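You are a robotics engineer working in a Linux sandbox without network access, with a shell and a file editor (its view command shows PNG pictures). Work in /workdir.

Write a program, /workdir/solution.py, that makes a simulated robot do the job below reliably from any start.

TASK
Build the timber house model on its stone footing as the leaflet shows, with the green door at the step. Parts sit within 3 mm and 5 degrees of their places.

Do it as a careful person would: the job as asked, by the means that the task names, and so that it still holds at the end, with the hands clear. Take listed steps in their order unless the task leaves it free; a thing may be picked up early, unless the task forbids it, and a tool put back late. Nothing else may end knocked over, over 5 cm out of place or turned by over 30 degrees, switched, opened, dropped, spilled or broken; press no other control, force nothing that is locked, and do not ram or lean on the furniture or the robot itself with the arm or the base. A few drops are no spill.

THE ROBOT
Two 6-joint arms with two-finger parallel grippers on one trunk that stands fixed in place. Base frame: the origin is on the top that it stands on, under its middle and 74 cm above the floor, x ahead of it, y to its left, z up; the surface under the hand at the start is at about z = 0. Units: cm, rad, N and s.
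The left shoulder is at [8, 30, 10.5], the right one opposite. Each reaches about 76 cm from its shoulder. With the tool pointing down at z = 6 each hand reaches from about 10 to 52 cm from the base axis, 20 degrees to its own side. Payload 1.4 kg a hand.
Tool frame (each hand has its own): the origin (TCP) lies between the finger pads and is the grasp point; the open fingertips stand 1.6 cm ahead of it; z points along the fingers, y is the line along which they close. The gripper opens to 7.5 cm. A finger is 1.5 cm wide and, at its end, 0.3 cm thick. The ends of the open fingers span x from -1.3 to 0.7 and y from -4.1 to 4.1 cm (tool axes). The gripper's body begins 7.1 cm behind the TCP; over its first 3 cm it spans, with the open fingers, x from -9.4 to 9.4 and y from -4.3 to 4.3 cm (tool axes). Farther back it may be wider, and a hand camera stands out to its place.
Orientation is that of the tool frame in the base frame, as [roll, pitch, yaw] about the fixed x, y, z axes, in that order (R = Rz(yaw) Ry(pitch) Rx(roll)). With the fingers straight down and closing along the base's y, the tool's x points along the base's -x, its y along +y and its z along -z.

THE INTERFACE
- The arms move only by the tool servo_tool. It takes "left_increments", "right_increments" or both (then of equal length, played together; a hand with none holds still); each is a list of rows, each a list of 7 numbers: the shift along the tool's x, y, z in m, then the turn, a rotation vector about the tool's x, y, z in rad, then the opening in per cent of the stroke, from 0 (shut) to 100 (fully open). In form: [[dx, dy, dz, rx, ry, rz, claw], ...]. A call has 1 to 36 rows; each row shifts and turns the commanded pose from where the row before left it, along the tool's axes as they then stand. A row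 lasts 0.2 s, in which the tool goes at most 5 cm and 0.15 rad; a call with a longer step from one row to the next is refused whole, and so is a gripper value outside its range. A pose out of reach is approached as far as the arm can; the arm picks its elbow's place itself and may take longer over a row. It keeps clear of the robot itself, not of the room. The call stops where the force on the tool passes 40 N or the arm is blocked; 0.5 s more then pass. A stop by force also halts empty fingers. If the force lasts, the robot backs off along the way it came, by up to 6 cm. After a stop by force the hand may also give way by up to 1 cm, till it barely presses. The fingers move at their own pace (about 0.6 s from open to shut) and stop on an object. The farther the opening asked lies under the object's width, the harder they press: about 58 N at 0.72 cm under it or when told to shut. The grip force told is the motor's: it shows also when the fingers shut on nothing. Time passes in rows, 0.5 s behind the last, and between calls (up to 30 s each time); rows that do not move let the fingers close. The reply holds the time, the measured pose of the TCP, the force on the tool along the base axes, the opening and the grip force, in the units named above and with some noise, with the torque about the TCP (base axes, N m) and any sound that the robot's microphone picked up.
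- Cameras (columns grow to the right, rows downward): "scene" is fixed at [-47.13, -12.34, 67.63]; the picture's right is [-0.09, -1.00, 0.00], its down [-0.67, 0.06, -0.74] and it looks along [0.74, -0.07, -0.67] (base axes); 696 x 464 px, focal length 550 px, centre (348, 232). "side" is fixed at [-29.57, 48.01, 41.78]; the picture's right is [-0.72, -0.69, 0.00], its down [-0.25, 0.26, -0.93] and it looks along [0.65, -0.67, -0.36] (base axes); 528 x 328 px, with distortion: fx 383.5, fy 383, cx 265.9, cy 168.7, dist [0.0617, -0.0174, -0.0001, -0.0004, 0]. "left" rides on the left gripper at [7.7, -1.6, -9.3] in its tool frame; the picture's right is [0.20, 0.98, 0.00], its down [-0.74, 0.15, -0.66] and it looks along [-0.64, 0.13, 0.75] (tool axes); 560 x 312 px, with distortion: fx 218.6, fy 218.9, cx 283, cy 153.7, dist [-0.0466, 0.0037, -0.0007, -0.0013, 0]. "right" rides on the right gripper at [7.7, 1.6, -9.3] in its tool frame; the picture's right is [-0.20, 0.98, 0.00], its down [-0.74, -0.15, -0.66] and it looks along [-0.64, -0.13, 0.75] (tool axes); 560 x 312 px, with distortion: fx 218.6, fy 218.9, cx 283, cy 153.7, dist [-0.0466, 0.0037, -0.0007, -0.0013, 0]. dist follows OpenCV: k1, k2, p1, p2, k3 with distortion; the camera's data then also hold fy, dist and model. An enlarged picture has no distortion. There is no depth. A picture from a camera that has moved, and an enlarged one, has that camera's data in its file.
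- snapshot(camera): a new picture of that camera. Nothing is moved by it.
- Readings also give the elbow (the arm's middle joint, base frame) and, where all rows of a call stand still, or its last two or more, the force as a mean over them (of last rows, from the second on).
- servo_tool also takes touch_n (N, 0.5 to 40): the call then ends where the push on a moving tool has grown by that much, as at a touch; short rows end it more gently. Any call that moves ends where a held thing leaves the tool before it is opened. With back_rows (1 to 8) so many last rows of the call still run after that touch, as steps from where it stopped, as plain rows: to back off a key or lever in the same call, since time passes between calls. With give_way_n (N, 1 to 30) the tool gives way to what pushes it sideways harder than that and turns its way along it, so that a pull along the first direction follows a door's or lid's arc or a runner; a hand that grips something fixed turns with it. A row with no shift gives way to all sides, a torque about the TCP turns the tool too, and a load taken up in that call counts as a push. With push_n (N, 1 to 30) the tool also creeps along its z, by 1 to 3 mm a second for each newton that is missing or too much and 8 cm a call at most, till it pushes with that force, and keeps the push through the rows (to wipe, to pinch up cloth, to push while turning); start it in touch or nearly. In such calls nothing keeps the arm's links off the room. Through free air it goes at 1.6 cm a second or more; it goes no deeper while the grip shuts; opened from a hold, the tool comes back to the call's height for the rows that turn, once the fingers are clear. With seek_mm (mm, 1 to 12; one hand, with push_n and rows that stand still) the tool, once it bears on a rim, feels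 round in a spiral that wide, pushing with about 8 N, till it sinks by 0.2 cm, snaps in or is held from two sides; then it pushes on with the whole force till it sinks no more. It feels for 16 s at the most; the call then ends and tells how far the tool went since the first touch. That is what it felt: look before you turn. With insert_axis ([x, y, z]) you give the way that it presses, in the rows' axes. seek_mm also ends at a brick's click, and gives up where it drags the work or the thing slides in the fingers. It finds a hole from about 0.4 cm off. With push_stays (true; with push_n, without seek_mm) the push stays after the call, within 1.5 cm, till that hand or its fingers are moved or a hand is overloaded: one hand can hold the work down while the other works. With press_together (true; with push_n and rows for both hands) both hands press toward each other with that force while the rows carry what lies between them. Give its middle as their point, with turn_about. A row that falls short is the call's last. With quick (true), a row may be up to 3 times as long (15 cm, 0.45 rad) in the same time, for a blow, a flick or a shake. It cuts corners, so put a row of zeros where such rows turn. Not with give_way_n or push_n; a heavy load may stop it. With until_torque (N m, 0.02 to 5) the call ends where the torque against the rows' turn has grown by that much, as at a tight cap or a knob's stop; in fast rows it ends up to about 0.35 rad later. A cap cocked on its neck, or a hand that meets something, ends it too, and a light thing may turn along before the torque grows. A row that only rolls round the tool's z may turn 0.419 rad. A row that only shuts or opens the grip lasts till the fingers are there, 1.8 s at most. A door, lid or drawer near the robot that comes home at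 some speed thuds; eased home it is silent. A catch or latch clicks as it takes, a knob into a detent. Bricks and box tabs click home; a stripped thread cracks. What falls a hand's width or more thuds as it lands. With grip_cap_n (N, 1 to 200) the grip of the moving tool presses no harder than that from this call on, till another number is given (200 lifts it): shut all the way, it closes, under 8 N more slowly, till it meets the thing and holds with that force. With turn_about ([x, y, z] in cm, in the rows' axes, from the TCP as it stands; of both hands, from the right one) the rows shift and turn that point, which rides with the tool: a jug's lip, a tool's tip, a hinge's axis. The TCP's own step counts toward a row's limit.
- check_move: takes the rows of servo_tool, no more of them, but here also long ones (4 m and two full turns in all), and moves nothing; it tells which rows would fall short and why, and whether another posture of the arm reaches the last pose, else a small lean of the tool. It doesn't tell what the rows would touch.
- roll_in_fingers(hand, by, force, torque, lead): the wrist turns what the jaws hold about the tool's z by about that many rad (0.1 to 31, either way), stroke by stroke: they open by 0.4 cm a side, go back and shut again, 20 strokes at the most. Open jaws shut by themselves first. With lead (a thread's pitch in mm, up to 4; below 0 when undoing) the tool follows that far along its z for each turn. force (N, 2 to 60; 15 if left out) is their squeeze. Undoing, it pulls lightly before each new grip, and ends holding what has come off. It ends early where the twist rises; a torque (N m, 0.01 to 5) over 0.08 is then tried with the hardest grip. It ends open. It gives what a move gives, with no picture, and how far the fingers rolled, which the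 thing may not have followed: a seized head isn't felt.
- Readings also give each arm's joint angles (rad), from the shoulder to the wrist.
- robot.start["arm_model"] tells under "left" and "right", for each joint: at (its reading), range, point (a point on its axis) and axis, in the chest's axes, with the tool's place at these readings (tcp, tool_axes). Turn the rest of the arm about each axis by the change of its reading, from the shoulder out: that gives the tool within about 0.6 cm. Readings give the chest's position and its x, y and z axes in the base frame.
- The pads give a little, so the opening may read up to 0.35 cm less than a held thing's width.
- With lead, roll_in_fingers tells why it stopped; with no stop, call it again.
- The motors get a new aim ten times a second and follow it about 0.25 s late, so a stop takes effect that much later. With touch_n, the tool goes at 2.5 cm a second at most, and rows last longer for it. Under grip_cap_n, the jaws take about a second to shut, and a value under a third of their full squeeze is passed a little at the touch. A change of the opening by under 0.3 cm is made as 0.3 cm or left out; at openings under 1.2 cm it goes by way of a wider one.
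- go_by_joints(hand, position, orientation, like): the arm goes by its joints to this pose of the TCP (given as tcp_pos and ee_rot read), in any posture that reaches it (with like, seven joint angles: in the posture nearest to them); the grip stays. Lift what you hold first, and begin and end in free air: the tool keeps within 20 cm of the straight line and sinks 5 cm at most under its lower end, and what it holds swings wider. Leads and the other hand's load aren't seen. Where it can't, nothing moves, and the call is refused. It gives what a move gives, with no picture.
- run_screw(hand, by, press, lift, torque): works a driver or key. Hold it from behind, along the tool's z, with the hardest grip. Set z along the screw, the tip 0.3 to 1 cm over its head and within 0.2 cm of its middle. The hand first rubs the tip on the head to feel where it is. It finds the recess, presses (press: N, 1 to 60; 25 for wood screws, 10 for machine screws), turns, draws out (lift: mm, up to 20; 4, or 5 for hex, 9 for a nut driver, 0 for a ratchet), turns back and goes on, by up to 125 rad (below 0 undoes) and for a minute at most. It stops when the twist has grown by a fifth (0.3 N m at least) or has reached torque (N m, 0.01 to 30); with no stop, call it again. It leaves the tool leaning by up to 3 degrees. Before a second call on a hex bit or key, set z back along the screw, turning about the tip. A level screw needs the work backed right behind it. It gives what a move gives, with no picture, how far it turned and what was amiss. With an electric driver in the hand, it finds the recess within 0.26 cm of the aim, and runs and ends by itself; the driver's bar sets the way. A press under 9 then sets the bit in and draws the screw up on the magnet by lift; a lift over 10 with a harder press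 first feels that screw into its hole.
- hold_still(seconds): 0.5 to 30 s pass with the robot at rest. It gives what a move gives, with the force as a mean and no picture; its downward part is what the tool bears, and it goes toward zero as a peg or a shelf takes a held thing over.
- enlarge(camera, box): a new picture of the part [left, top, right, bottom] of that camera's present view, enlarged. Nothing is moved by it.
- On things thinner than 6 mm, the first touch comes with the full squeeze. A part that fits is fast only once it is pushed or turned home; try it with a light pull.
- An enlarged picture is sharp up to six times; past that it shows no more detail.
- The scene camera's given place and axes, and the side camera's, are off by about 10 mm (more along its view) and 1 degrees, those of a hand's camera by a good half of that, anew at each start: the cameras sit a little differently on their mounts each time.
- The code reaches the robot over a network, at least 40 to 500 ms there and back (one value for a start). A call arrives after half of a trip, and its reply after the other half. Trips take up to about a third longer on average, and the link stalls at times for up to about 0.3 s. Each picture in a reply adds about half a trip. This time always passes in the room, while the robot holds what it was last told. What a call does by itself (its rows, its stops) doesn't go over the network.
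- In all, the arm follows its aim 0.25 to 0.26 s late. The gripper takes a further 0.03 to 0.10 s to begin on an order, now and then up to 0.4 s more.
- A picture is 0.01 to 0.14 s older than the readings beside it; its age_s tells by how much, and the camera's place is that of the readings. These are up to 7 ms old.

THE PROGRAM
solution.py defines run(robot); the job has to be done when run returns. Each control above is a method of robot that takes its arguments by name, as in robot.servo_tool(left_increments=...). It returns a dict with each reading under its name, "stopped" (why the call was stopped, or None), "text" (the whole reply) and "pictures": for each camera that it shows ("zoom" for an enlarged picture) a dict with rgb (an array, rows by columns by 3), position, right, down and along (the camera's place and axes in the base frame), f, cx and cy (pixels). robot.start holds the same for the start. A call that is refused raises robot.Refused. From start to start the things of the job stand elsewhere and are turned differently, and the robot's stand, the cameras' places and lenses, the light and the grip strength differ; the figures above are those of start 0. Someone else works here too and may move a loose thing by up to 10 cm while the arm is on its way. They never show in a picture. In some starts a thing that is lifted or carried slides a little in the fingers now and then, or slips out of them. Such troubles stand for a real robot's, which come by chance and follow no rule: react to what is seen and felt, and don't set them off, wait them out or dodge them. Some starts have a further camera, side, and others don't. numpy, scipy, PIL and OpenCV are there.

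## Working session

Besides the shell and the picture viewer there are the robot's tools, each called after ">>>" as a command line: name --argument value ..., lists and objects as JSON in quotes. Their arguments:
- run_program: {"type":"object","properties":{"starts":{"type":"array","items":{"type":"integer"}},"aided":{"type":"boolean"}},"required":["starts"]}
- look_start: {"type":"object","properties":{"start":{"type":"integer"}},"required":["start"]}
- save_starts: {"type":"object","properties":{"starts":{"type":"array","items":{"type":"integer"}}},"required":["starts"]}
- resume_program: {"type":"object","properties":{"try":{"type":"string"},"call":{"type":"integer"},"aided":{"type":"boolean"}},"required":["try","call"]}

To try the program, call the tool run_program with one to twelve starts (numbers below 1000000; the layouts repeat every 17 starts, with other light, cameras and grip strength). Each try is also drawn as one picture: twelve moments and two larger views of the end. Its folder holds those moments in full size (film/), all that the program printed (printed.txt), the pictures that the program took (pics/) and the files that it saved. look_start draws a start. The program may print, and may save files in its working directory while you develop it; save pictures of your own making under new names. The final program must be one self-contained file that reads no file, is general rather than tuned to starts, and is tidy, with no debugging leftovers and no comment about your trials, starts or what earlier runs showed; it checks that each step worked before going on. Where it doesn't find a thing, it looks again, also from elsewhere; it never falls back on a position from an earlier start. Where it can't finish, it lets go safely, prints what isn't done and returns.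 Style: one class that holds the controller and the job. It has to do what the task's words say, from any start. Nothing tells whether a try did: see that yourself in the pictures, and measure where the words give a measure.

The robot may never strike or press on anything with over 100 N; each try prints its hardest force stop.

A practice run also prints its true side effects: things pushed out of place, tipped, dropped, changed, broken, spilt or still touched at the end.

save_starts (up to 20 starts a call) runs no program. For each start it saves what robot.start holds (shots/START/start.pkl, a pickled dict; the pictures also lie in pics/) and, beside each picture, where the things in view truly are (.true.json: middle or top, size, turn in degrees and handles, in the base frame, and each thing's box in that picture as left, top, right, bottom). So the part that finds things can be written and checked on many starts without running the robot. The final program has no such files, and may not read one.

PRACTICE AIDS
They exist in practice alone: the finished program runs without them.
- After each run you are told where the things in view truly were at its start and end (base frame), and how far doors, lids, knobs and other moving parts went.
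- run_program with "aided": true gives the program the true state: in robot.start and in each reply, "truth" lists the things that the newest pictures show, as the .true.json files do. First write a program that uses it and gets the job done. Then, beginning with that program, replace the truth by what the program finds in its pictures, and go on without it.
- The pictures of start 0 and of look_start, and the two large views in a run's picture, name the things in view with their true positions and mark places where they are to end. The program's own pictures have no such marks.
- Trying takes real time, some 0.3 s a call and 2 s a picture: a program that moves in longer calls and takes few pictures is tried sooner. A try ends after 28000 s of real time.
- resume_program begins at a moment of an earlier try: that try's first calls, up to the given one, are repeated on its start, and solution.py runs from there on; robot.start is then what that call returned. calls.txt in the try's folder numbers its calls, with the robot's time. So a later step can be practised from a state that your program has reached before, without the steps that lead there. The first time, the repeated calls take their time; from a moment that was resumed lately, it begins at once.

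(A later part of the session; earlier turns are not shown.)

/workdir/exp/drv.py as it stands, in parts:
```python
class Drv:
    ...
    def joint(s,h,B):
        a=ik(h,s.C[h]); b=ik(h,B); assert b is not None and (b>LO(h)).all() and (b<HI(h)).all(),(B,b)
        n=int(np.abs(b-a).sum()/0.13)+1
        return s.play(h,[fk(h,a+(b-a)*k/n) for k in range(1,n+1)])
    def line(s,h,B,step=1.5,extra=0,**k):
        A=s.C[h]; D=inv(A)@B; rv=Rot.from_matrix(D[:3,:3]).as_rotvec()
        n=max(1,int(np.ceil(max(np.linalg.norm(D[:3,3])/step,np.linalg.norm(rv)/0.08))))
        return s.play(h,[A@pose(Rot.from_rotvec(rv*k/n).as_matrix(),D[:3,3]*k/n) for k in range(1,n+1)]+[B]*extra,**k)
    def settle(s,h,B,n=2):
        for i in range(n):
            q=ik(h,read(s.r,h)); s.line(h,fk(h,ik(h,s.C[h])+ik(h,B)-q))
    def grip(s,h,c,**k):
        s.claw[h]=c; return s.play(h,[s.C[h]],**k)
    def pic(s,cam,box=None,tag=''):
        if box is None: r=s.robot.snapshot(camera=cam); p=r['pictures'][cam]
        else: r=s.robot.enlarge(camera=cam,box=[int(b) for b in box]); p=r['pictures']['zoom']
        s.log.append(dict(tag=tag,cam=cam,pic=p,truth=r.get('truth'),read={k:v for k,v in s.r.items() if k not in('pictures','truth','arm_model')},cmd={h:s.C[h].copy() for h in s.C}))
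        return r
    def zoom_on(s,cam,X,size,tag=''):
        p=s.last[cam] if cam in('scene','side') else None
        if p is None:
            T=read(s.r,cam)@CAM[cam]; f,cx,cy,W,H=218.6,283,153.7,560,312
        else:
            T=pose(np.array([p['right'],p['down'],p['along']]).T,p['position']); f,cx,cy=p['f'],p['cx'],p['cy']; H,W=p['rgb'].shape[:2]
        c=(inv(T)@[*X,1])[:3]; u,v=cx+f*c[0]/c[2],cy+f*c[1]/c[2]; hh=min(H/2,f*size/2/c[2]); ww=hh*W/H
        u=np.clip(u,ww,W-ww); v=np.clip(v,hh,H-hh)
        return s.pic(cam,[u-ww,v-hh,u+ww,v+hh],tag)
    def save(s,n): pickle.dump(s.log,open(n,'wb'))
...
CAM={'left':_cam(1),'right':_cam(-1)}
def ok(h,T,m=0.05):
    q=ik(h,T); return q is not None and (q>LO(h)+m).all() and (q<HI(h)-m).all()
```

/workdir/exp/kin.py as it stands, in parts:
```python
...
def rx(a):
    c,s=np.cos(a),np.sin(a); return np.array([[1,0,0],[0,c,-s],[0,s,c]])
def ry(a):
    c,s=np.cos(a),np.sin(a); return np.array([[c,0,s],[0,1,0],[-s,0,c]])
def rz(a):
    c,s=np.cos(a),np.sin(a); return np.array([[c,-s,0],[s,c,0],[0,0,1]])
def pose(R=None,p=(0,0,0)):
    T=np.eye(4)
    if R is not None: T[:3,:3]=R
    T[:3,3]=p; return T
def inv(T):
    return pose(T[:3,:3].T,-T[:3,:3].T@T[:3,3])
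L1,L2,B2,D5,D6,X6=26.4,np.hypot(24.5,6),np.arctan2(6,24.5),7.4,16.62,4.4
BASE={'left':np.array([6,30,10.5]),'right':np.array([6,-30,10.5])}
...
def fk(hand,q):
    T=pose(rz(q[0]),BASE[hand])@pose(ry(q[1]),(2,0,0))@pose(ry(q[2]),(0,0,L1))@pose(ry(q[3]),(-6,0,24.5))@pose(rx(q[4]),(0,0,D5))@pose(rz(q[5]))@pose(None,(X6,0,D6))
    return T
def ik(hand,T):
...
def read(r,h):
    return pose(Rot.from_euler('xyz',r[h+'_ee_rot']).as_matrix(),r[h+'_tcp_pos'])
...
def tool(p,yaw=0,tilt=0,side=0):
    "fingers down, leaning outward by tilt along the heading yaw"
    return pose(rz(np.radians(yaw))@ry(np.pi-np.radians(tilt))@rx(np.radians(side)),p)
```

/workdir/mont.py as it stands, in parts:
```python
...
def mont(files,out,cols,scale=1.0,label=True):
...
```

View /workdir/v/a.png

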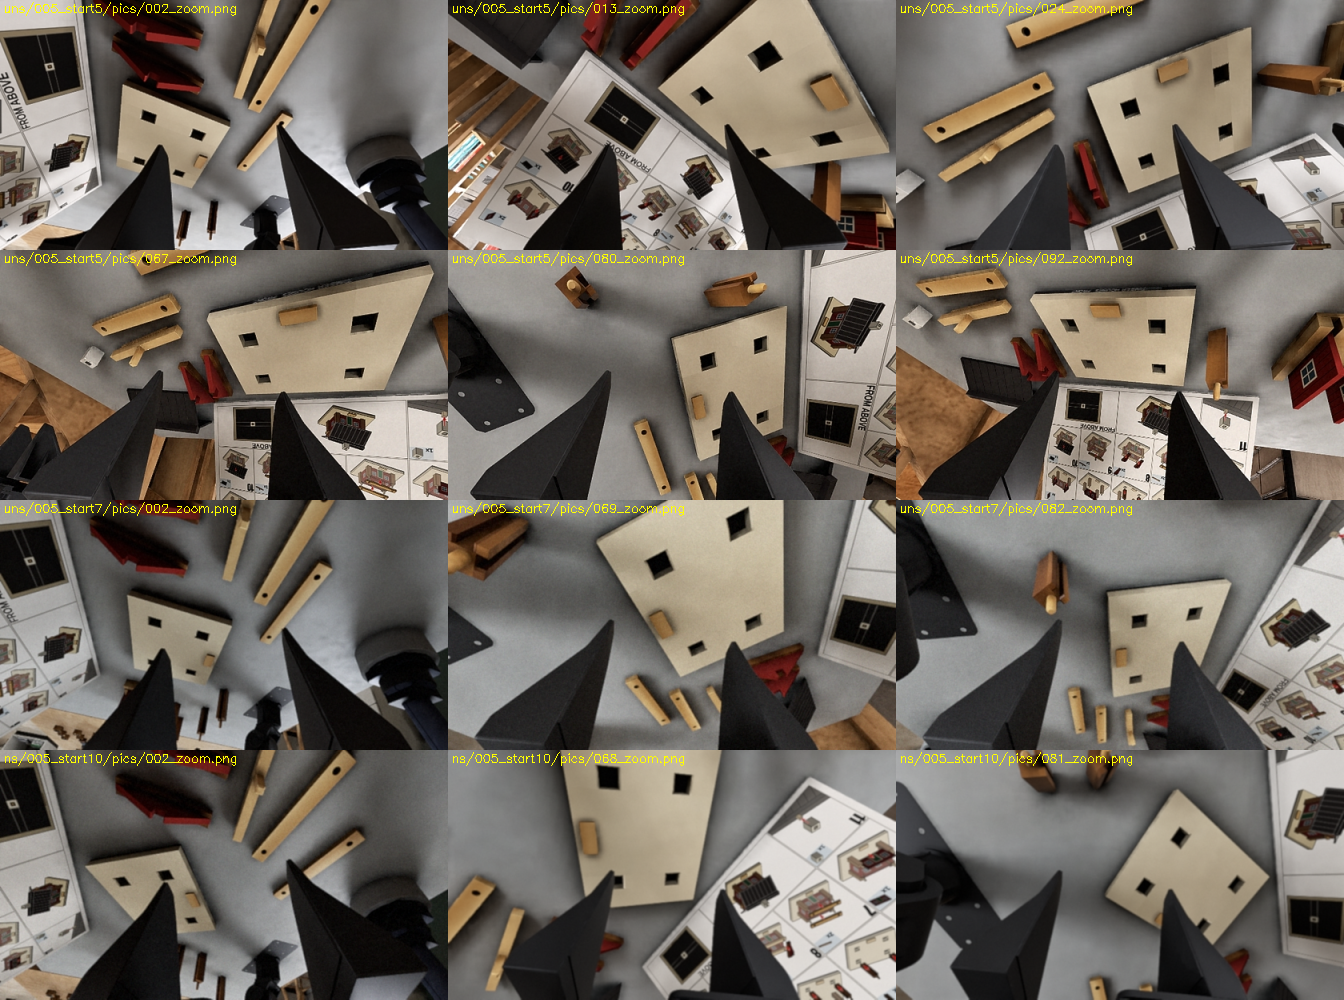

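```bash
cd /workdir; cat > exp/vis0.py <<'E'
import numpy as np, cv2, itertools
from scipy.spatial import ConvexHull
from kin import *
def box(x0,x1,y0,y1,z0,z1): return np.array(list(itertools.product((x0,x1),(y0,y1),(z0,z1))),float)
class Shape:
    def __init__(s,solids,lines=(),step=0.25):
        s.planes=[];s.mat=[];segs=[]
        for V,m in solids:
            V=np.asarray(V,float); E=np.unique(ConvexHull(V).equations.round(6),axis=0)
            s.planes.append(E); s.mat.append(m)
            on=np.abs(V@E[:,:3].T+E[:,3])<1e-4
            for i,j in itertools.combinations(range(len(V)),2):
                if (on[i]&on[j]).sum()>=2: segs.append((V[i],V[j]))
        allv=np.vstack([v for v,_ in solids]); s.lo,s.hi=allv.min(0),allv.max(0)
        s.all=np.vstack(s.planes); s.starts=np.cumsum([0]+[len(p) for p in s.planes])[:-1]
        def samp(segs):
            P=[];D=[];I=[]
            for k,(a,b) in enumerate(segs):
                a,b=np.asarray(a,float),np.asarray(b,float)
                L=np.linalg.norm(b-a); n=max(1,int(round(L/step)))
                P.append(a+(b-a)*((np.arange(n)+.5)/n)[:,None]); D.append(np.tile((b-a)/L,(n,1))); I+= [k]*n
            return np.vstack(P),np.vstack(D),np.array(I)
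        P,D,I=samp(segs)
        u=np.cross(D,[0.31,0.52,0.79]); u/=np.linalg.norm(u,axis=1)[:,None]; v=np.cross(D,u)
        a=np.arange(24)*np.pi/12
        ring=P[:,None]+0.004*(u[:,None]*np.cos(a)[:,None]+v[:,None]*np.sin(a)[:,None])
        M=s.material(ring.reshape(-1,3)).reshape(len(P),24); n=(M>=0).sum(1)
        mixed=np.array([len(set(m[m>=0]))>1 for m in M])
        keep=(n<24)&((n!=12)|mixed)
        P,D,I=P[keep],D[keep],I[keep]; _,k=np.unique((P*20).round(),axis=0,return_index=True)
        s.P,s.D,s.I=P[k],D[k],I[k]; s.decal=np.zeros(len(s.P),bool)
        if len(lines):
            P,D,I=samp(lines); s.P=np.vstack([s.P,P]); s.D=np.vstack([s.D,D]); s.I=np.r_[s.I,I+len(segs)]; s.decal=np.r_[s.decal,np.ones(len(P),bool)]
    def material(s,X):
        d=np.maximum.reduceat(X@s.all[:,:3].T+s.all[:,3],s.starts,axis=1)
        return np.where(d.min(1)<0,np.array(s.mat)[d.argmin(1)],-1)
    def cast(s,o,d):
        den=d@s.all[:,:3].T; num=-(s.all[:,:3]@o+s.all[:,3]); den[np.abs(den)<1e-9]=1e-9
        t=num/den; tin=np.where(den<0,t,-np.inf)
        a=np.maximum.reduceat(tin,s.starts,axis=1); b=np.minimum.reduceat(np.where(den>0,t,np.inf),s.starts,axis=1)
        a=np.where((a<b)&(a>0),a,np.inf); k=a.argmin(1); tt=a[np.arange(len(d)),k]
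        own=np.repeat(np.arange(len(s.planes)),[len(p) for p in s.planes])
        face=np.where(own==k[:,None],tin,-np.inf).argmax(1)
        return tt,np.array(s.mat)[k],s.all[face,:3]
class View:
    def __init__(s,p):
        s.rgb=p['rgb']; R=np.array([p['right'],p['down'],p['along']]).T; u,_,vt=np.linalg.svd(R)
        s.T=pose(u@vt,p['position']); s.f,s.c=p['f'],np.array([p['cx'],p['cy']])-0.5
        s.im=s.rgb.astype(np.float32)
    def proj(s,X): return s.c+s.f*X[:,:2]/X[:,2:]
    def rays(s,U): return np.c_[(U-s.c)/s.f,np.ones(len(U))]
def tr(T,X): return X@T[:3,:3].T+T[:3,3]
def cast(bodies,d):
    t=np.full(len(d),np.inf); m=np.full(len(d),-1); N=np.zeros((len(d),3)); who=np.full(len(d),-1)
    for k,(sh,T) in enumerate(bodies):
        I=inv(T); a,mm,n=sh.cast(I[:3,3],d@I[:3,:3].T); b=a<t
        t[b]=a[b]; m[b]=mm[b]; N[b]=n[b]@T[:3,:3].T; who[b]=k
    return t,m,N,who
def visible(v,bodies,k,clear=2.5):
    sh,T=bodies[k]; X=tr(T,sh.P); idx=np.where(X[:,2]>1)[0]; X=X[idx]; U=v.proj(X); H,W=v.rgb.shape[:2]
    g=(U[:,0]>3)&(U[:,0]<W-4)&(U[:,1]>3)&(U[:,1]<H-4); idx,X,U=idx[g],X[g],U[g]
    if not len(idx): return idx
    t=cast(bodies,v.rays(U))[0]; g=t>X[:,2]-0.03; idx,X,U=idx[g],X[g],U[g]
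    if not len(idx) or not clear: return idx
    d=v.proj(X+0.01*sh.D[idx]@T[:3,:3].T)-U; d/=np.linalg.norm(d,axis=1)[:,None]; n=np.c_[-d[:,1],d[:,0]]
    c=[cast(bodies,v.rays(U+o*n)) for o in(-clear,-0.4,0.4,clear)]
    def same(a,b,cs): return (a[3]==b[3])&((a[3]<0)|((a[1]==b[1])&((a[2]*b[2]).sum(1)>cs)&(np.abs(np.nan_to_num(a[0],posinf=0)-np.nan_to_num(b[0],posinf=0))<1.0)))
    return idx[(~same(c[1],c[2],0.8)|sh.decal[idx])&same(c[0],c[1],0.3 )&same(c[2],c[3],0.3)]
def jac(v,T,P,D):
    "pixel, normal, and d(normal offset)/d(twist in the body's frame)"
    X=tr(T,P); U=v.proj(X); d=v.proj(X+0.01*D@T[:3,:3].T)-U; d/=np.linalg.norm(d,axis=1)[:,None]; n=np.c_[-d[:,1],d[:,0]]
    g=np.c_[n,-(n*X[:,:2]).sum(1)/X[:,2]]*v.f/X[:,2:]; g=g@T[:3,:3]
    return U,n,np.c_[g,np.cross(P,g)]
def exp6(x): return pose(Rot.from_rotvec(x[3:]).as_matrix(),x[:3])
def log6(T): return np.r_[T[:3,3],Rot.from_matrix(T[:3,:3]).as_rotvec()]
def profile(im,U,n,L,st=0.5):
    o=np.arange(-L,L+1e-3,st); t=np.c_[n[:,1],-n[:,0]]; acc=0
    for a in(-1.5,0,1.5):
        Q=(U[:,None]+o[:,None]*n[:,None]+a*t[:,None]).astype(np.float32)
        acc=acc+cv2.remap(im,Q[...,0],Q[...,1],cv2.INTER_CUBIC,borderMode=cv2.BORDER_REPLICATE)
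    return o,acc/3
def measure(v,U,n,sig):
    from scipy.ndimage import gaussian_filter1d as gf
    o,pr=profile(v.im,U,n,int(2.5*sig+4)); g=np.linalg.norm(gf(pr,2,axis=1,order=1,mode='nearest'),axis=2)*2
    pk=np.zeros_like(g,bool); pk[:,1:-1]=(g[:,1:-1]>=g[:,:-2])&(g[:,1:-1]>g[:,2:])&(g[:,1:-1]>2.5)
    sc=pk*np.minimum(g,25)*np.exp(-.5*(o/sig)**2); k=sc.argmax(1).clip(1,len(o)-2); i=np.arange(len(U))
    a,b,c=g[i,k-1],g[i,k],g[i,k+1]; off=o[k]+0.5*np.clip(0.5*(a-c)/np.minimum(a-2*b+c,-1e-6),-1,1)
    return off,np.minimum(b/15,1)*(sc.max(1)>0.1)
def track(v,bodies,k,T0=None,Hp=None,sigs=(8,5,3,2,1.5,1.5)):
    sh,T=bodies[k]; T0=T if T0 is None else T0; Hp=np.diag([1,1,1,100,100,100.]) if Hp is None else Hp
    for sg in sigs:
        bodies[k]=(sh,T); idx=visible(v,bodies,k)
        if len(idx)<8: return T,None
        U,n,J=jac(v,T,sh.P[idx],sh.D[idx]); off,w=measure(v,U,n,sg); x=np.zeros(6); e=log6(inv(T0)@T)
        for it in range(8):
            r=off-J@x; ww=w/(1+(r/(0.3*sg))**2)**2/(0.5*sg)**2*0.3
            Hh=J.T@(J*ww[:,None]); x=np.linalg.solve(Hh+Hp,J.T@(ww*off)-Hp@e)
        T=T@exp6(x)
    bodies[k]=(sh,T); r=off-J@x
    return T,dict(idx=idx,r=r,w=w,H=Hh,inl=((np.abs(r)<0.8)&(w>0)).mean(),J=J)
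def draw(v,bodies,sc=2,col=(0,255,0),im=None):
    if im is None: im=cv2.resize(v.rgb[...,::-1].copy(),None,fx=sc,fy=sc,interpolation=cv2.INTER_CUBIC)
    for k,(sh,T) in enumerate(bodies):
        idx=visible(v,bodies,k,0)
        for u in v.proj(tr(T,sh.P[idx])): cv2.circle(im,tuple(((u+.5)*sc*8-4).astype(int)),6,col,-1,cv2.LINE_AA,3)
    return im
def footing(a=1.15,step=(1.8,-7.2,-5.8,3.1)):
    S=[]
    xs=[-10,-6-a,-6+a,6-a,6+a,10]; ys=[-8,-4-a,-4+a,4-a,4+a,8]
    for i in (0,2,4): S.append((box(xs[i],xs[i+1],-8,8,1.0,2.5),0))
    for i in (1,3):
        for j in (0,2,4): S.append((box(xs[i],xs[i+1],ys[j],ys[j+1],1.0,2.5),0))
    S.append((box(-10,10,-8,8,0,1.0),1)); S.append((box(-step[0],step[0],step[1],step[2],2.5,step[3]),2))
    return Shape(S)
E
cat > exp/cal0.py <<'E'
from vis0 import *
import sys; sys.path.insert(0,'..'); from mont import mont
np.set_printoptions(precision=2,suppress=True,linewidth=170)
sh=footing(); ims=[]
def cream(v):
    im=cv2.GaussianBlur(v.im,(0,0),1.2)+4; l=np.log(im); a=l[...,0]-l[...,1]; b=l[...,1]-l[...,2]
    return ((b>0.12)&(b<0.42)&(a<0.13)&(a>-0.03)&(im[...,1]>90)).astype(np.float32),(im.max(2)<70)
gx,gy=np.meshgrid(np.arange(-11.25,11.5,.5),np.arange(-9.25,9.5,.5)); G=np.c_[gx.ravel(),gy.ravel(),gx.ravel()*0+2.5]
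ins=(np.abs(G[:,0])<10)&(np.abs(G[:,1])<8); hole=(np.abs(np.abs(G[:,0])-6)<1.1)&(np.abs(np.abs(G[:,1])-4)<1.1)
wt=np.where(hole,-2,np.where(ins,1,-1))
out={}
for run in sys.argv[1:]:
    L=pickle.load(open(f'../runs/{run}/log.pkl','rb')); res=[]
    for e in L:
        v=View(e['pic']); t=[x for x in e['truth'] if x['name']=='stone footing'][0]
        F=pose(rz(np.radians(t['yaw'])),[*t['centre'][:2],0]); T=inv(v.T)@F
        m,dark=cream(v); m=np.where(dark,0.45,m).astype(np.float32); m=cv2.GaussianBlur(m,(0,0),1.5)
        x=np.zeros(6); rng=np.random.default_rng(0); sd=np.array([.5,.5,.5,.05,.05,.05])
        for it in range(7):
            X=x+rng.normal(size=(150,6))*sd; sc=[]
            for xx in X:
                U=v.proj(tr(exp6(xx)@T,G)).astype(np.float32); sc.append(cv2.remap(m,U[None,:,0],U[None,:,1],cv2.INTER_LINEAR,borderValue=0.45)[0]@wt-3*np.sum((xx[:3]/.7)**2))
            b=X[np.argsort(sc)[-15:]]; x=b.mean(0); sd=b.std(0)*0.7+sd*0.3
        B=[(sh,exp6(x)@T)]; T1,info=track(v,B,0,sigs=(5,4,3,2,1.5,1.5))
        res.append((e['cam'],e['read'],v.T,F@inv(T1),info,v,T1))
        if len(res)%8==0: ims.append(draw(v,B,1))
    out[run]=res
    print(run,np.array([r[4]['inl'] if r[4] else 0 for r in res]))
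pickle.dump(out,open('cal0.pkl','wb')); mont(ims[:6],'../v/a.png',2)
E
cd exp; time python3 cal0.py 005_start5 005_start7 005_start10
```

```text
005_start5 [0.69 0.74 0.67 0.56 0.47 0.6  0.58 0.57 0.65 0.54 0.44 0.53 0.51 0.51 0.55 0.62 0.6  0.65 0.53 0.49 0.62 0.53 0.52 0.49 0.56 0.69 0.57 0.78 0.55 0.65 0.45 0.55 0.55
 0.48 0.57 0.6  0.69 0.6  0.62 0.61 0.52 0.62 0.55 0.57]
005_start7 [0.62 0.64 0.65 0.57 0.7  0.57 0.61 0.56 0.6  0.49 0.53 0.55 0.5  0.51 0.59 0.5  0.58 0.55 0.54 0.56 0.57 0.56 0.6  0.61 0.64 0.58 0.55 0.65 0.64 0.53 0.53 0.62 0.57
 0.71 0.54 0.6  0.5  0.6  0.52 0.59 0.61 0.65 0.57 0.61]
005_start10 [0.53 0.48 0.57 0.46 0.53 0.49 0.62 0.57 0.57 0.53 0.54 0.46 0.54 0.62 0.44 0.51 0.49 0.55 0.5  0.49 0.57 0.55 0.51 0.5  0.64 0.63 0.62 0.71 0.51 0.54 0.51 0.59 0.45
 0.61 0.52 0.5  0.57 0.47 0.52 0.64 0.55 0.59 0.62 0.57]
real	0m35.788s
user	0m34.212s
sys	0m1.679s
```

View /workdir/v/a.png

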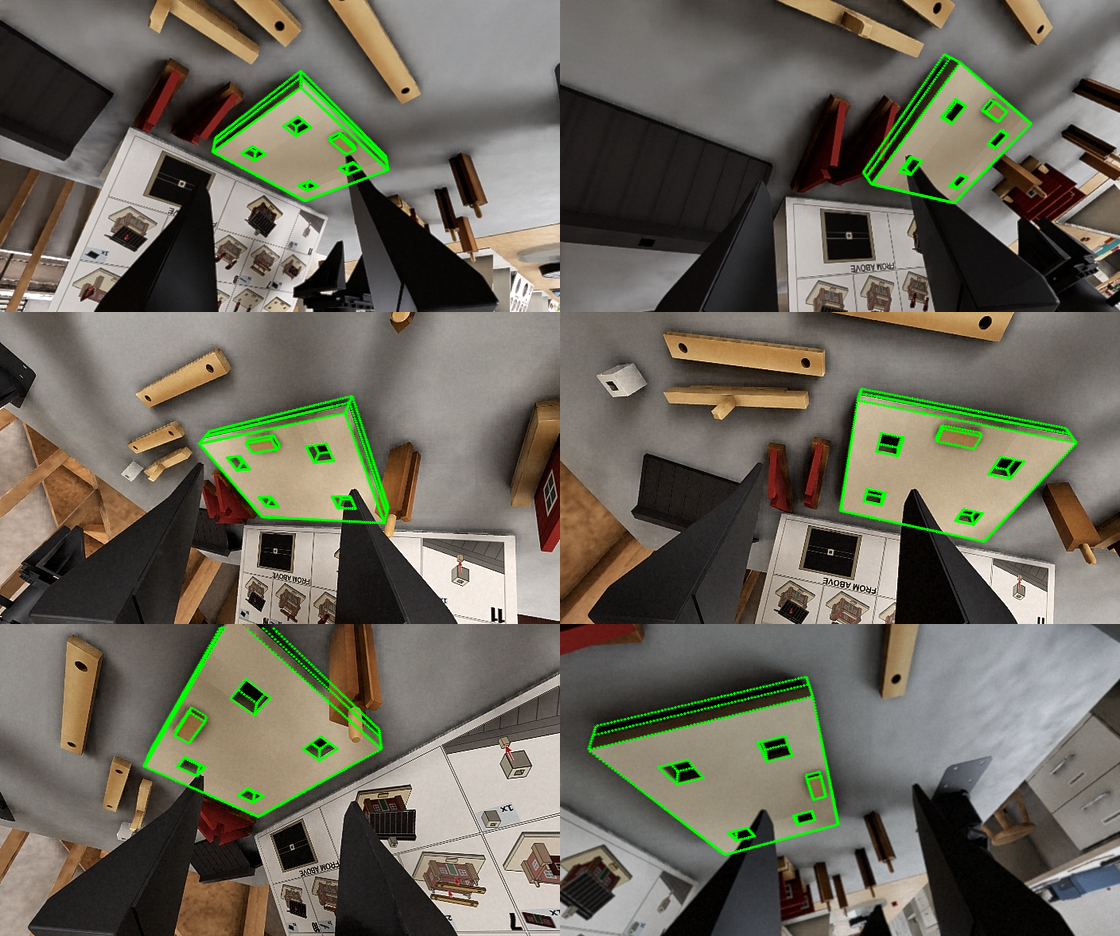

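```bash
cd /workdir/exp; cat > cal1.py <<'E'
from vis0 import *
exec(open('drv.py').read())
from scipy.optimize import least_squares
np.set_printoptions(precision=2,suppress=True,linewidth=170)
out=pickle.load(open('cal0.pkl','rb')); sh=footing()
def segcheck(sh,infos,minn=40):
    A={}
    for info in infos:
        for i,r,w,J in zip(info['idx'],info['r'],info['w'],info['J']):
            if w>0: A.setdefault(sh.I[i],[]).append(np.r_[J[:3],r,w])
    for k,a in sorted(A.items()):
        a=np.array(a)
        if len(a)<minn: continue
        x=np.zeros(3)
        for it in range(10):
            w=a[:,4]/(1+((a[:,3]-a[:,:3]@x)/0.7)**2); H=a[:,:3].T@(a[:,:3]*w[:,None])+np.eye(3)*30; x=np.linalg.solve(H,a[:,:3].T@(w*a[:,3]))
        P=sh.P[sh.I==k]; print(P.mean(0),'dir',sh.D[sh.I==k][0].round(1),'n',len(a),'shift',x.round(3).tolist(),'rms %.2f'%np.median(np.abs(a[:,3]-a[:,:3]@x)))
def frames(h,q):
    S=[pose(rz(q[0]),BASE[h]),pose(ry(q[1]),(2,0,0)),pose(ry(q[2]),(0,0,L1)),pose(ry(q[3]),(-6,0,24.5)),pose(rx(q[4]),(0,0,D5)),pose(rz(q[5]))]
    return list(itertools.accumulate(S,np.matmul))
def grav(h,q):
    Fr=frames(h,q); ax=[2,1,1,1,0,2]; com=[(0,0,0),(0,0,13),(-5,0,12),(0,0,5),(0,0,2),(0.5,0,6)]; m=[0,1.47,0.98,0.47,0.4,0.7]
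    C=[f[:3,:3]@c+f[:3,3] for f,c in zip(Fr,com)]
    return np.array([sum(Fr[j][:3,ax[j]]@np.cross((C[i]-Fr[j][:3,3])/100,[0,0,-9.81*m[i]]) for i in range(j,6)) for j in range(6)])
if __name__=='__main__':
  for run,res in out.items():
    for h in ['right','left']:
        R=[r for r in res if r[0]==h]
        E=np.array([log6(inv(read(r[1],h))@r[3]@inv(CAM[h])) for r in R]); E[:,3:]*=57.3
        print(run,h,'tool err mean',E.mean(0),'sd',E.std(0))
        Q=[ik(h,r[2]@inv(CAM[h])) for r in R]; G=[grav(h,q) for q in Q]
        for mode in range(3):
            def resid(x):
                o=[]
                for r,q,g in zip(R,Q,G):
                    T=exp6(x[18:24])@fk(h,q+x[:6]+(x[12:18]*g if mode>0 else 0))@CAM[h]@exp6(x[6:12]); e=log6(inv(T)@r[3]); o.append(e*[1,1,1,25,25,25]/0.05)
                return np.r_[np.ravel(o),x[:6]/0.05,x[6:9]/0.5,x[9:12]/0.012,x[12:18]/0.02,x[18:24]/np.array([.1,.1,.01,.0001,.0001,.008] if mode<2 else [.5,.5,.5,.02,.02,.02])]
            s=least_squares(resid,np.zeros(24),loss='soft_l1'); x=s.x; e=s.fun[:6*len(R)].reshape(-1,6)*0.05/[1,1,1,25,25,25]*[1,1,1,57.3,57.3,57.3]
            print('  mode',mode,'dq',x[:6]*57.3,'cam',x[6:9],x[9:12]*57.3,'c',x[12:18]*57.3,'base',x[18:21],x[21:]*57.3,'\n      res',e.std(0))
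E
python3 cal1.py; python3 -c "
from cal1 import *
segcheck(sh,[r[4] for res in out.values() for r in res],500)" | head -40
```

```text
005_start5 right tool err mean [ 0.48 -0.24 -0.12  1.77  2.03  0.28] sd [0.65 0.51 0.21 1.72 1.38 0.76]
  mode 0 dq [-1.04  0.15 -1.02  3.69  2.27  1.04] cam [ 0.57 -0.33  0.08] [-0.    0.02 -0.11] c [ 0.  0.  0. -0. -0.  0.] base [ 0.09 -0.49  0.  ] [-0.   -0.    2.02] 
      res [0.24 0.14 0.16 0.32 0.41 0.26]
  mode 1 dq [-1.03  0.06 -3.17  3.84  2.19  1.04] cam [ 0.55 -0.43  0.21] [-0.05 -0.05 -0.18] c [-0.    0.01  0.33  0.57  0.7   0.16] base [ 0.09 -0.49  0.  ] [-0.   -0.    1.97] 
      res [0.24 0.14 0.16 0.26 0.4  0.23]
  mode 2 dq [-0.26  0.35 -1.21  3.12  1.62  1.3 ] cam [ 0.53 -0.5   0.29] [ 0.01 -0.07 -0.18] c [-0.    0.02  0.08  0.7   1.28  0.64] base [ 0.75 -0.67  0.25] [-0.06 -0.73  1.31] 
      res [0.23 0.13 0.16 0.24 0.38 0.22]
005_start5 left tool err mean [ 0.04 -0.14 -0.56 -0.44 -1.61 -3.16] sd [0.21 0.29 0.15 1.11 0.67 0.54]
  mode 0 dq [-1.55  0.09 -0.81 -0.89 -0.4  -2.52] cam [ 0.14 -0.01  0.03] [-0.62  0.14 -0.1 ] c [ 0.  0. -0.  0.  0. -0.] base [-0.07 -0.21 -0.  ] [ 0.   -0.    1.82] 
      res [0.4  0.12 0.09 0.24 0.52 0.4 ]
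  mode 1 dq [-1.46 -0.14  0.14 -0.96 -0.41 -2.52] cam [ 0.15 -0.01  0.02] [-0.63  0.13 -0.11] c [ 0.    0.03 -0.16  0.32 -0.01  0.33] base [-0.07 -0.25  0.  ] [ 0.   -0.    1.73] 
      res [0.4  0.12 0.09 0.23 0.51 0.4 ]
  mode 2 dq [-0.55 -0.04  0.19 -1.32  0.06 -2.65] cam [ 0.16 -0.05  0.07] [-0.6   0.12 -0.13] c [-0.    0.04 -0.08  0.4   0.47  0.2 ] base [-0.32  0.02  0.02] [ 0.25 -0.57  0.82] 
      res [0.39 0.13 0.1  0.19 0.5  0.41]
005_start7 right tool err mean [ 0.3   0.45 -0.19  0.62 -0.27  0.66] sd [0.24 0.19 0.21 0.38 0.52 0.25]
  mode 0 dq [ 1.31  0.7  -0.8  -0.11  0.65  0.54] cam [ 0.13 -0.16 -0.38] [-0.19 -0.08 -0.11] c [ 0. -0.  0. -0.  0.  0.] base [-0.06  0.09  0.  ] [-0.   -0.   -1.15] 
      res [0.18 0.21 0.12 0.32 0.26 0.14]
  mode 1 dq [ 1.34  0.66 -3.03  0.22  0.63  0.52] cam [ 0.12 -0.24 -0.29] [-0.21 -0.1  -0.12] c [ 0.    0.01  0.35 -0.08  0.84  0.56] base [-0.06  0.09  0.  ] [-0.   -0.   -1.22] 
      res [0.17 0.22 0.12 0.34 0.25 0.13]
  mode 2 dq [ 0.65  0.72 -1.84 -0.52  0.05  0.69] cam [ 0.12 -0.29 -0.24] [-0.21 -0.1  -0.11] c [ 0.    0.01  0.24 -0.01  0.93  0.96] base [-0.19 -0.23  0.13] [-0.34 -0.53 -0.55] 
      res [0.17 0.21 0.12 0.35 0.24 0.14]
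005_start7 left tool err mean [ 0.05  0.39 -0.05 -0.37  1.54  1.51] sd [0.33 0.28 0.18 1.83 1.33 0.43]
  mode 0 dq [ 1.3  -0.06  0.11  2.34 -1.56  1.5 ] cam [ 0.09  0.13 -0.01] [-0.02 -0.16 -0.09] c [-0.  0.  0.  0.  0.  0.] base [ 0.02 -0.37  0.  ] [ 0.   -0.   -1.36] 
      res [0.18 0.21 0.15 0.31 0.31 0.21]
  mode 1 dq [ 1.46 -0.37  1.27  2.29 -1.53  1.54] cam [0.09 0.11 0.  ] [-0.   -0.16 -0.08] c [-0.    0.03 -0.21  0.58  0.51  1.  ] base [ 0.02 -0.4   0.  ] [ 0.  -0.  -1.5] 
      res [0.18 0.22 0.14 0.3  0.31 0.19]
  mode 2 dq [ 1.22 -0.13  1.91  1.71 -1.36  1.57] cam [0.1  0.05 0.07] [ 0.05 -0.17 -0.1 ] c [ 0.    0.04 -0.19  0.82  1.27  1.06] base [ 0.36 -0.46  0.3 ] [-0.12 -0.6  -1.2 ] 
      res [0.18 0.21 0.14 0.28 0.29 0.19]
005_start10 right tool err mean [-0.03 -0.66 -0.33  1.18  2.26  0.53] sd [0.49 0.48 0.37 1.62 0.87 0.69]
  mode 0 dq [-0.93 -0.5   0.56  2.52  1.37  0.86] cam [0.06 0.65 0.24] [ 0.33 -0.28 -0.19] c [-0. -0. -0. -0.  0.  0.] base [ 0.08 -0.21  0.  ] [-0.   -0.    1.63] 
      res [0.27 0.32 0.18 0.36 0.4  0.32]
  mode 1 dq [-0.78 -1.15 -6.98  3.11  1.37  0.88] cam [0.02 0.7  0.29] [ 0.36 -0.3  -0.18] c [-0.    0.1   1.35 -1.09  0.28 -0.21] base [ 0.08 -0.24  0.  ] [-0.   -0.    1.54] 
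      res [0.28 0.31 0.15 0.34 0.38 0.36]
  mode 2 dq [-0.43 -0.67 -3.51  2.37  0.1   1.33] cam [-0.    0.64  0.33] [ 0.41 -0.3  -0.13] c [-0.    0.08  0.82 -1.06  0.86 -0.03] base [ 0.87 -0.75 -0.13] [-0.62 -1.32  1.28] 
      res [0.27 0.26 0.13 0.31 0.36 0.36]
005_start10 left tool err mean [ 0.77  0.55 -1.15 -0.39  2.1   0.76] sd [0.54 0.39 0.27 2.5  1.33 0.83]
  mode 0 dq [ 2.69  0.06 -0.7   3.86 -0.15  1.96] cam [ 0.28  0.22 -1.39] [0.14 0.3  0.24] c [ 0.  0. -0.  0.  0.  0.] base [ 0.02 -0.44  0.  ] [ 0.   -0.   -1.64] 
      res [0.29 0.32 0.39 0.46 0.47 0.33]
  mode 1 dq [ 2.58  0.66 -2.28  3.89 -0.16  2.11] cam [ 0.27  0.18 -1.36] [0.16 0.3  0.26] c [-0.   -0.09  0.25 -0.31  0.56  0.68] base [ 0.02 -0.47  0.  ] [ 0.   -0.   -1.37] 
      res [0.28 0.32 0.38 0.45 0.46 0.29]
  mode 2 dq [ 2.33  1.05 -2.93  3.74  0.27  1.92] cam [ 0.29  0.03 -1.18] [0.16 0.29 0.24] c [ 0.   -0.05  0.45 -0.05  2.03  0.76] base [ 0.48 -0.36  0.14] [-0.01 -1.02 -1.25] 
      res [0.28 0.31 0.38 0.46 0.45 0.26]
[-10.   0.   1.] dir [0. 1. 0.] n 1334 shift [0.002, -0.0, 0.025] rms 0.26
[-8.58 -8.    1.  ] dir [1. 0. 0.] n 645 shift [-0.0, 0.156, -0.152] rms 0.59
[-10.    0.    2.5] dir [0. 1. 0.] n 6917 shift [-0.007, -0.0, -0.008] rms 0.10
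[-8.58 -8.    2.5 ] dir [1. 0. 0.] n 1042 shift [-0.0, -0.001, -0.06] rms 0.33
[-8.58  8.    2.5 ] dir [1. 0. 0.] n 1256 shift [0.0, 0.0, -0.012] rms 0.08
[-7.15  0.    2.5 ] dir [0. 1. 0.] n 1899 shift [0.148, -0.0, -0.044] rms 0.28
[-0. -8.  1.] dir [1. 0. 0.] n 2819 shift [0.0, -0.012, 0.041] rms 0.35
[-4.85  0.    2.5 ] dir [0. 1. 0.] n 1875 shift [-0.139, -0.0, 0.02] rms 0.29
[-0.  -8.   2.5] dir [1. 0. 0.] n 4166 shift [-0.0, -0.011, -0.064] rms 0.57
[-0.   8.   2.5] dir [1. 0. 0.] n 4662 shift [-0.0, -0.002, 0.0] rms 0.05
[4.85 0.   2.5 ] dir [0. 1. 0.] n 1847 shift [0.135, 0.0, -0.006] rms 0.21
[ 8.58 -8.    1.  ] dir [1. 0. 0.] n 721 shift [-0.0, 0.021, -0.024] rms 0.09
[7.15 0.   2.5 ] dir [0. 1. 0.] n 1881 shift [-0.175, 0.0, -0.002] rms 0.26
[ 8.58 -8.    2.5 ] dir [1. 0. 0.] n 1066 shift [-0.0, -0.039, -0.198] rms 0.36
[8.58 8.   2.5 ] dir [1. 0. 0.] n 1331 shift [0.0, -0.005, 0.007] rms 0.07
[10.  0.  1.] dir [0. 1. 0.] n 2290 shift [-0.014, -0.0, 0.315] rms 0.16
[10.   0.   2.5] dir [0. 1. 0.] n 7178 shift [0.001, 0.0, -0.003] rms 0.06
[-6. -8.  1.] dir [1. 0. 0.] n 615 shift [-0.0, 0.079, -0.08] rms 0.56
[-6.  -8.   2.5] dir [1. 0. 0.] n 960 shift [-0.0, -0.004, -0.057] rms 0.37
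[-6.   -5.15  2.5 ] dir [1. 0. 0.] n 992 shift [-0.0, 0.147, -0.218] rms 0.47
[-6.   -2.85  2.5 ] dir [1. 0. 0.] n 892 shift [-0.0, -0.11, -0.176] rms 0.36
[-6.    2.85  2.5 ] dir [1. 0. 0.] n 887 shift [-0.0, 0.082, -0.086] rms 0.24
[-6.    5.15  2.5 ] dir [1. 0. 0.] n 830 shift [0.0, -0.158, -0.162] rms 0.26
[-6.   8.   2.5] dir [1. 0. 0.] n 1037 shift [0.0, 0.003, -0.005] rms 0.05
[ 6. -8.  1.] dir [1. 0. 0.] n 637 shift [-0.0, 0.042, -0.057] rms 0.12
[ 6.  -8.   2.5] dir [1. 0. 0.] n 923 shift [0.0, -0.04, -0.184] rms 0.38
[ 6.   -5.15  2.5 ] dir [1. 0. 0.] n 972 shift [-0.0, 0.102, -0.193] rms 0.43
[ 6.   -2.85  2.5 ] dir [1. 0. 0.] n 901 shift [-0.0, -0.107, -0.225] rms 0.53
[6.   2.85 2.5 ] dir [1. 0. 0.] n 872 shift [-0.0, 0.06, -0.062] rms 0.20
[6.   5.15 2.5 ] dir [1. 0. 0.] n 922 shift [0.0, -0.124, -0.172] rms 0.27
[6.  8.  2.5] dir [1. 0. 0.] n 1123 shift [0.0, -0.005, 0.007] rms 0.05
[-10.   0.   0.] dir [0. 1. 0.] n 1195 shift [0.001, 0.0, 0.241] rms 0.93
[ 0. -8.  0.] dir [1. 0. 0.] n 5604 shift [-0.0, 0.002, -0.042] rms 1.11
[ 0. -8.  1.] dir [1. 0. 0.] n 5130 shift [-0.0, 0.011, 0.003] rms 0.27
[10.  0.  0.] dir [0. 1. 0.] n 2279 shift [0.029, 0.0, 0.072] rms 0.80
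[-0.  -7.2  2.5] dir [1. 0. 0.] n 851 shift [-0.0, -0.056, 0.083] rms 0.46
[-1.8 -6.5  3.1] dir [0. 1. 0.] n 658 shift [0.015, -0.0, -0.164] rms 0.37
[-0.  -7.2  3.1] dir [1. 0. 0.] n 1184 shift [0.0, -0.16, -0.156] rms 0.69
[-0.  -5.8  3.1] dir [1. 0. 0.] n 1618 shift [0.0, -0.014, -0.146] rms 0.63
[ 1.8 -6.5  3.1] dir [0. 1. 0.] n 612 shift [-0.027, 0.0, -0.107] rms 0.42
```

```bash
cd /workdir/exp; cat > cal2.py <<'E'
from cal1 import *
def fit(R,h,terms,pr=False):
    Q=np.array([ik(h,r[2]@inv(CAM[h])) for r in R]); G=np.array([grav(h,q) for q in Q])
    QC=np.array([ik(h,e['cmd'][h]) for e in LOG if e['cam']==h])
    dq=np.vstack([np.zeros(6),np.diff(Q,axis=0)])
    feats={'off':(Q*0+1,.05),'grav':(G,.02),'gain':(Q-Q.mean(0),.03),'sq':((Q-Q.mean(0))**2,.03),'dir':(np.sign(dq),.02),'lag':(Q-QC,3),'sg':(np.tanh(G/0.1),.02)}
    F=[feats[t] for t in terms if t in feats]; n=6*len(F); geo='geo' in terms
    def chain(q,g):
        S=[pose(rz(q[0]),BASE[h]),pose(ry(q[1]),(2,0,0)),pose(ry(q[2]),(0,0,L1)),pose(ry(q[3]),(-6,0,24.5)),pose(rx(q[4]),(0,0,D5)),pose(rz(q[5]))]
        T=np.eye(4)
        for s,e in zip(S,g): T=T@e@s
        return T@pose(None,(X6,0,D6))
    def resid(x):
        o=[]; d=sum(f*x[6*i:6*i+6] for i,(f,_) in enumerate(F)); g=[exp6(x[n+12+6*i:n+18+6*i]) for i in range(6)] if geo else [np.eye(4)]*6
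        A=exp6(x[n+6:n+12]); B=CAM[h]@exp6(x[n:n+6])
        for r,q in zip(R,Q+d):
            e=log6(inv(A@chain(q,g)@B)@r[3]); o.append(e*[1,1,1,25,25,25]/0.05)
        return np.r_[np.ravel(o),x/sd]
    sd=np.r_[np.repeat([s for _,s in F],6),[.5]*3,[.012]*3,[.1,.1,.01,.0001,.0001,.005] if 'base' not in terms else [1,1,1,.03,.03,.03],np.tile([.5,.5,.5,.02,.02,.02],6) if geo else []]
    s=least_squares(resid,np.zeros(len(sd)),loss='soft_l1'); x=s.x; e=s.fun[:6*len(R)].reshape(-1,6)*0.05/[1,1,1,25,25,25]*[1,1,1,57.3,57.3,57.3]
    print('  ',terms,'res',e.std(0),'| last',x[n-6:n]*57.3)
    if pr: print(x.reshape(-1,6))
for run,res in list(out.items())[:2]:
    LOG=pickle.load(open(f'../runs/{run}/log.pkl','rb'))
    for h in ['right','left']:
        R=[r for r in res if r[0]==h]; print(run,h)
        for terms in [['off'],['off','gain'],['off','gain','sq'],['off','dir'],['off','lag'],['off','sg'],['off','geo']]: fit(R,h,terms)
E
time python3 cal2.py
```

```text
005_start5 right
   ['off'] res [0.24 0.14 0.16 0.32 0.41 0.26] | last [-0.79  0.17 -1.05  3.7   2.26  1.03]
   ['off', 'gain'] res [0.24 0.14 0.15 0.27 0.39 0.21] | last [ 0.21  0.1   0.01 -0.87 -0.36 -0.11]
   ['off', 'gain', 'sq'] res [0.23 0.14 0.15 0.27 0.39 0.23] | last [ 0.27  0.61  0.23 -1.16 -0.59 -0.04]
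   ['off', 'dir'] res [0.25 0.14 0.16 0.28 0.38 0.23] | last [-0.07 -0.05 -0.03 -0.06 -0.1  -0.07]
   ['off', 'lag'] res [0.23 0.15 0.16 0.3  0.41 0.25] | last [14.52  1.57 -3.71  5.67  6.95  9.13]
   ['off', 'sg'] res [0.24 0.15 0.16 0.29 0.41 0.25] | last [ 0.    0.02 -0.15  1.17  0.09  0.25]
   ['off', 'geo'] res [0.23 0.1  0.16 0.23 0.38 0.25] | last [ 0.56  0.42 -0.34  2.42  1.32  0.91]
005_start5 left
   ['off'] res [0.4  0.12 0.09 0.24 0.52 0.4 ] | last [-1.39  0.08 -0.78 -0.9  -0.4  -2.52]
   ['off', 'gain'] res [0.4  0.12 0.09 0.26 0.53 0.38] | last [-0.41  0.05 -0.2  -0.2  -0.15 -0.11]
   ['off', 'gain', 'sq'] res [0.4  0.12 0.09 0.23 0.53 0.37] | last [ 0.75  0.24  0.61 -0.63  1.12  0.03]
   ['off', 'dir'] res [0.39 0.13 0.09 0.22 0.51 0.4 ] | last [-0.12 -0.03  0.   -0.01  0.04 -0.07]
   ['off', 'lag'] res [0.39 0.12 0.1  0.24 0.52 0.4 ] | last [16.56 -2.2  -3.28  1.71 -2.99 14.98]
   ['off', 'sg'] res [0.4  0.12 0.09 0.23 0.52 0.39] | last [ 0.    0.01 -0.12  0.12  0.03  0.57]
   ['off', 'geo'] res [0.38 0.1  0.07 0.17 0.5  0.37] | last [-0.86  0.05 -1.12 -0.46  0.03 -2.46]
005_start7 right
   ['off'] res [0.18 0.21 0.12 0.32 0.26 0.14] | last [ 1.19  0.69 -0.78 -0.11  0.65  0.56]
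   ['off', 'gain'] res [0.17 0.23 0.12 0.34 0.22 0.13] | last [-0.45  0.25  0.33 -0.12 -0.47 -0.14]
   ['off', 'gain', 'sq'] res [0.16 0.23 0.11 0.34 0.21 0.14] | last [-0.56 -0.15  0.51 -1.21  0.12 -0.06]
   ['off', 'dir'] res [0.15 0.22 0.12 0.32 0.24 0.14] | last [-0.15 -0.04  0.02  0.01 -0.08 -0.08]
   ['off', 'lag'] res [0.17 0.22 0.11 0.33 0.22 0.13] | last [29.2   3.76 -0.56  0.1   8.31  9.39]
   ['off', 'sg'] res [0.18 0.22 0.12 0.33 0.24 0.12] | last [ 0.    0.09 -0.12  0.25  0.11  0.9 ]
   ['off', 'geo'] res [0.13 0.23 0.11 0.35 0.23 0.13] | last [-0.78  0.44 -0.38 -0.6  -0.2   0.54]
005_start7 left
   ['off'] res [0.19 0.21 0.15 0.31 0.31 0.21] | last [ 1.22 -0.04  0.08  2.35 -1.56  1.51]
   ['off', 'gain'] res [0.18 0.21 0.15 0.32 0.28 0.17] | last [-0.36  0.05 -0.08 -0.38 -0.25 -0.1 ]
   ['off', 'gain', 'sq'] res [0.19 0.21 0.15 0.3  0.3  0.17] | last [-0.87  0.17  0.29  0.57  0.5   0.04]
   ['off', 'dir'] res [0.19 0.21 0.15 0.3  0.27 0.18] | last [-0.11 -0.03 -0.01 -0.07 -0.04 -0.04]
   ['off', 'lag'] res [0.19 0.22 0.15 0.31 0.29 0.18] | last [12.06  8.72  6.69  9.64  6.65 10.15]
   ['off', 'sg'] res [0.18 0.21 0.15 0.3  0.3  0.18] | last [ 0.   -0.   -0.02  0.25  0.06  1.06]
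   ['off', 'geo'] res [0.19 0.17 0.15 0.28 0.3  0.16] | last [ 1.99  0.11  0.64  1.3  -0.35  1.4 ]
real	1m9.178s
user	1m18.393s
sys	0m0.424s
```

```bash
cd /workdir; cat >> exp/drv.py <<'E'
def find_look(h,X,d,dist,zmin,dq=0,rng=np.random.default_rng(0),xmax=42):
    best=None; d=np.array(d,float); d/=np.linalg.norm(d)
    for k in range(1500):
        dd=d+rng.normal(size=3)*0.15*(k/500); dd/=np.linalg.norm(dd)
        r=np.array([rng.uniform(-.25,.25),rng.uniform(-.45,-.15),1]); r/=np.linalg.norm(r)
        R=Rot.from_rotvec(dd*rng.uniform(-np.pi,np.pi)).as_matrix()@Rot.align_vectors([dd],[r])[0].as_matrix()
        T=pose(R,np.array(X)-dd*dist)@inv(CAM[h])
        pts=np.array([[0,4,1.6,1],[0,-4,1.6,1],[9.4,2,-7,1],[9.4,-2,-7,1],[-9,4,-7,1],[-9,-4,-7,1]])@T.T
        if pts[:,2].min()<zmin or pts[:,0].max()>xmax+3 or not ok(h,T,0.1): continue
        c=1-dd@d
        if best is None or c<best[0]: best=(c,T)
        if c<0.005: break
    return None if best is None else fk(h,ik(h,best[1])-dq)
E
cat > exp/e3.py <<'E'
def run(robot):
    d=Drv(robot); tr={}
    for t in robot.start['truth']: tr.setdefault(t['name'],[]).append(t)
    DQ={'right':np.radians([0.9,0.15,-1,3.7,2.2,1]),'left':np.radians([0.3,0.1,-.8,-.9,-.4,-2.5])}
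    def P(n,i=0): t=tr[n][i]; return pose(rz(np.radians(t['yaw'])),[*t['centre'][:2],0])
    def zoom(h,X,size,tag):
        T=fk(h,ik(h,read(d.r,h))+DQ[h])@CAM[h]; c=(inv(T)@[*X,1])[:3]; u,v=283+218.6*c[0]/c[2],153.7+218.6*c[1]/c[2]; hh=min(156,218.6*size/2/c[2]); ww=hh*560/312
        u=np.clip(u,ww,560-ww); v=np.clip(v,hh,312-hh); d.pic(h,[u-ww,v-hh,u+ww,v+hh],tag)
    def look(h,X,dr,dist,zmin,sizes,tag):
        T=find_look(h,X,dr,dist,zmin,DQ[h])
        if T is None: print('no look',tag); return
        d.joint(h,T); d.line(h,T,extra=2)
        for s in sizes: zoom(h,X,s,tag)
    def at(T,p): return (T@[*p,1])[:3]
    HOME={'left':tool([30,24,18],0,10),'right':tool([30,-24,18],0,10)}
    def rise(h,dz): 
        T=pose(None,(0,0,dz))@d.C[h]; d.line(h,T)
    def cmd(h,T): return fk(h,ik(h,T)-DQ[h])
    def show(h,G,tag,cen,size,close=100):
        o='left' if h=='right' else 'right'; sg=1 if h=='right' else -1
        d.joint(h,HOME[h]); d.grip(h,close); A=cmd(h,pose(None,(0,0,6))@G); d.joint(h,cmd(h,pose(None,(0,0,max(6,12-G[2,3])))@G)); d.line(h,A); d.line(h,cmd(h,G)); d.settle(h,cmd(h,G))
        d.pic(h,[0,0,560,312],tag+'_pre'); d.grip(h,0,grip_cap_n=30); print(tag,d.r[h+'_finger_gap']); d.line(h,cmd(h,pose(None,(0,0,max(7.5,12-G[2,3])))@G)); d.pic(h,[0,0,560,312],tag+'_held')
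        d.joint(h,HOME[h]); S=tool([30,-8*sg,30],sg*65,85); d.joint(h,S)
        X=at(fk(h,ik(h,S)+DQ[h]),cen)
        for dr in [(-.4,-sg,0),(.5,-sg*.8,-.3)]: look(o,X,dr,22,14,size,tag+'_under')
        d.joint(o,HOME[o]); d.joint(h,HOME[h]); d.joint(h,cmd(h,pose(None,(0,0,max(7.5,12-G[2,3])))@G)); d.line(h,cmd(h,pose(None,(0,0,.1))@G)); d.grip(h,close,grip_cap_n=200); d.line(h,cmd(h,pose(None,(0,0,max(6,12-G[2,3])))@G)); d.joint(h,HOME[h])
    for h in BASE: d.joint(h,HOME[h])
    F=P('stone footing')
    look('left',at(F,(-6,-4,2.5)),(0.4,0,-1),21,11,[14,4],'socket')
    look('left',at(P('corner post',0),(0,0,8)),(0.2,0.3,-1),18,11.5,[12,4],'posttop')
    look('left',at(P('corner post',2),(0,0,8)),(0.5,0.5,-1),18,11.5,[12,4],'posttop')
    look('left',at(P('door wall',0),(0,0,6)),(0.7,0.5,-1),24,11.5,[16],'walls')
    d.joint('left',HOME['left'])
    look('right',at(P('wall plate',1),(0,0,1)),(0.2,0.1,-1),20,7,[12],'plate')
    look('right',at(P('wall plate',1),(6,0,1)),(0.3,0.2,-1),18,7,[4],'plate')
    look('right',at(P('ridge beam',0),(0,0,3)),(1,0.2,-.8),19,7,[11,5],'ridge')
    look('right',at(P('gable',1),(0,0,3)),(0.3,1,-1),21,8,[10,5],'gable')
    look('right',at(P('chimney',0),(0,0,3)),(0.3,0,-1),18,7,[4],'chimney')
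    look('right',at(P('roof',0),(0,0,6)),(0.7,0,-1),22,9,[14,5],'roof')
    show('left',tool(at(P('corner post',0),(0,0,6.8)),20),'post',(0,0,6),[6])
    show('left',tool(at(P('end wall',0),(0,0,6.3)),-8,5),'wall',(0,0,4),[9],45)
    show('right',tool(at(P('ridge beam',0),(-2,0,1.8)),96),'ridge',(0,0,1),[13],40)
    show('right',tool(at(P('gable',1),(0,0,2.6)),0),'gable',(0,0,2),[10],40)
    show('right',tool(at(P('chimney',0),(0,0,2.2)),11),'chimney',(0,0,2),[5],70)
    show('right',tool(at(P('roof',0),(0,0,6.6)),78,10),'roof',(0,0,2),[18,6],60)
    d.save('log.pkl')
E
cat exp/kin.py exp/drv.py exp/e3.py > solution.py
```

```text
(no output)
```

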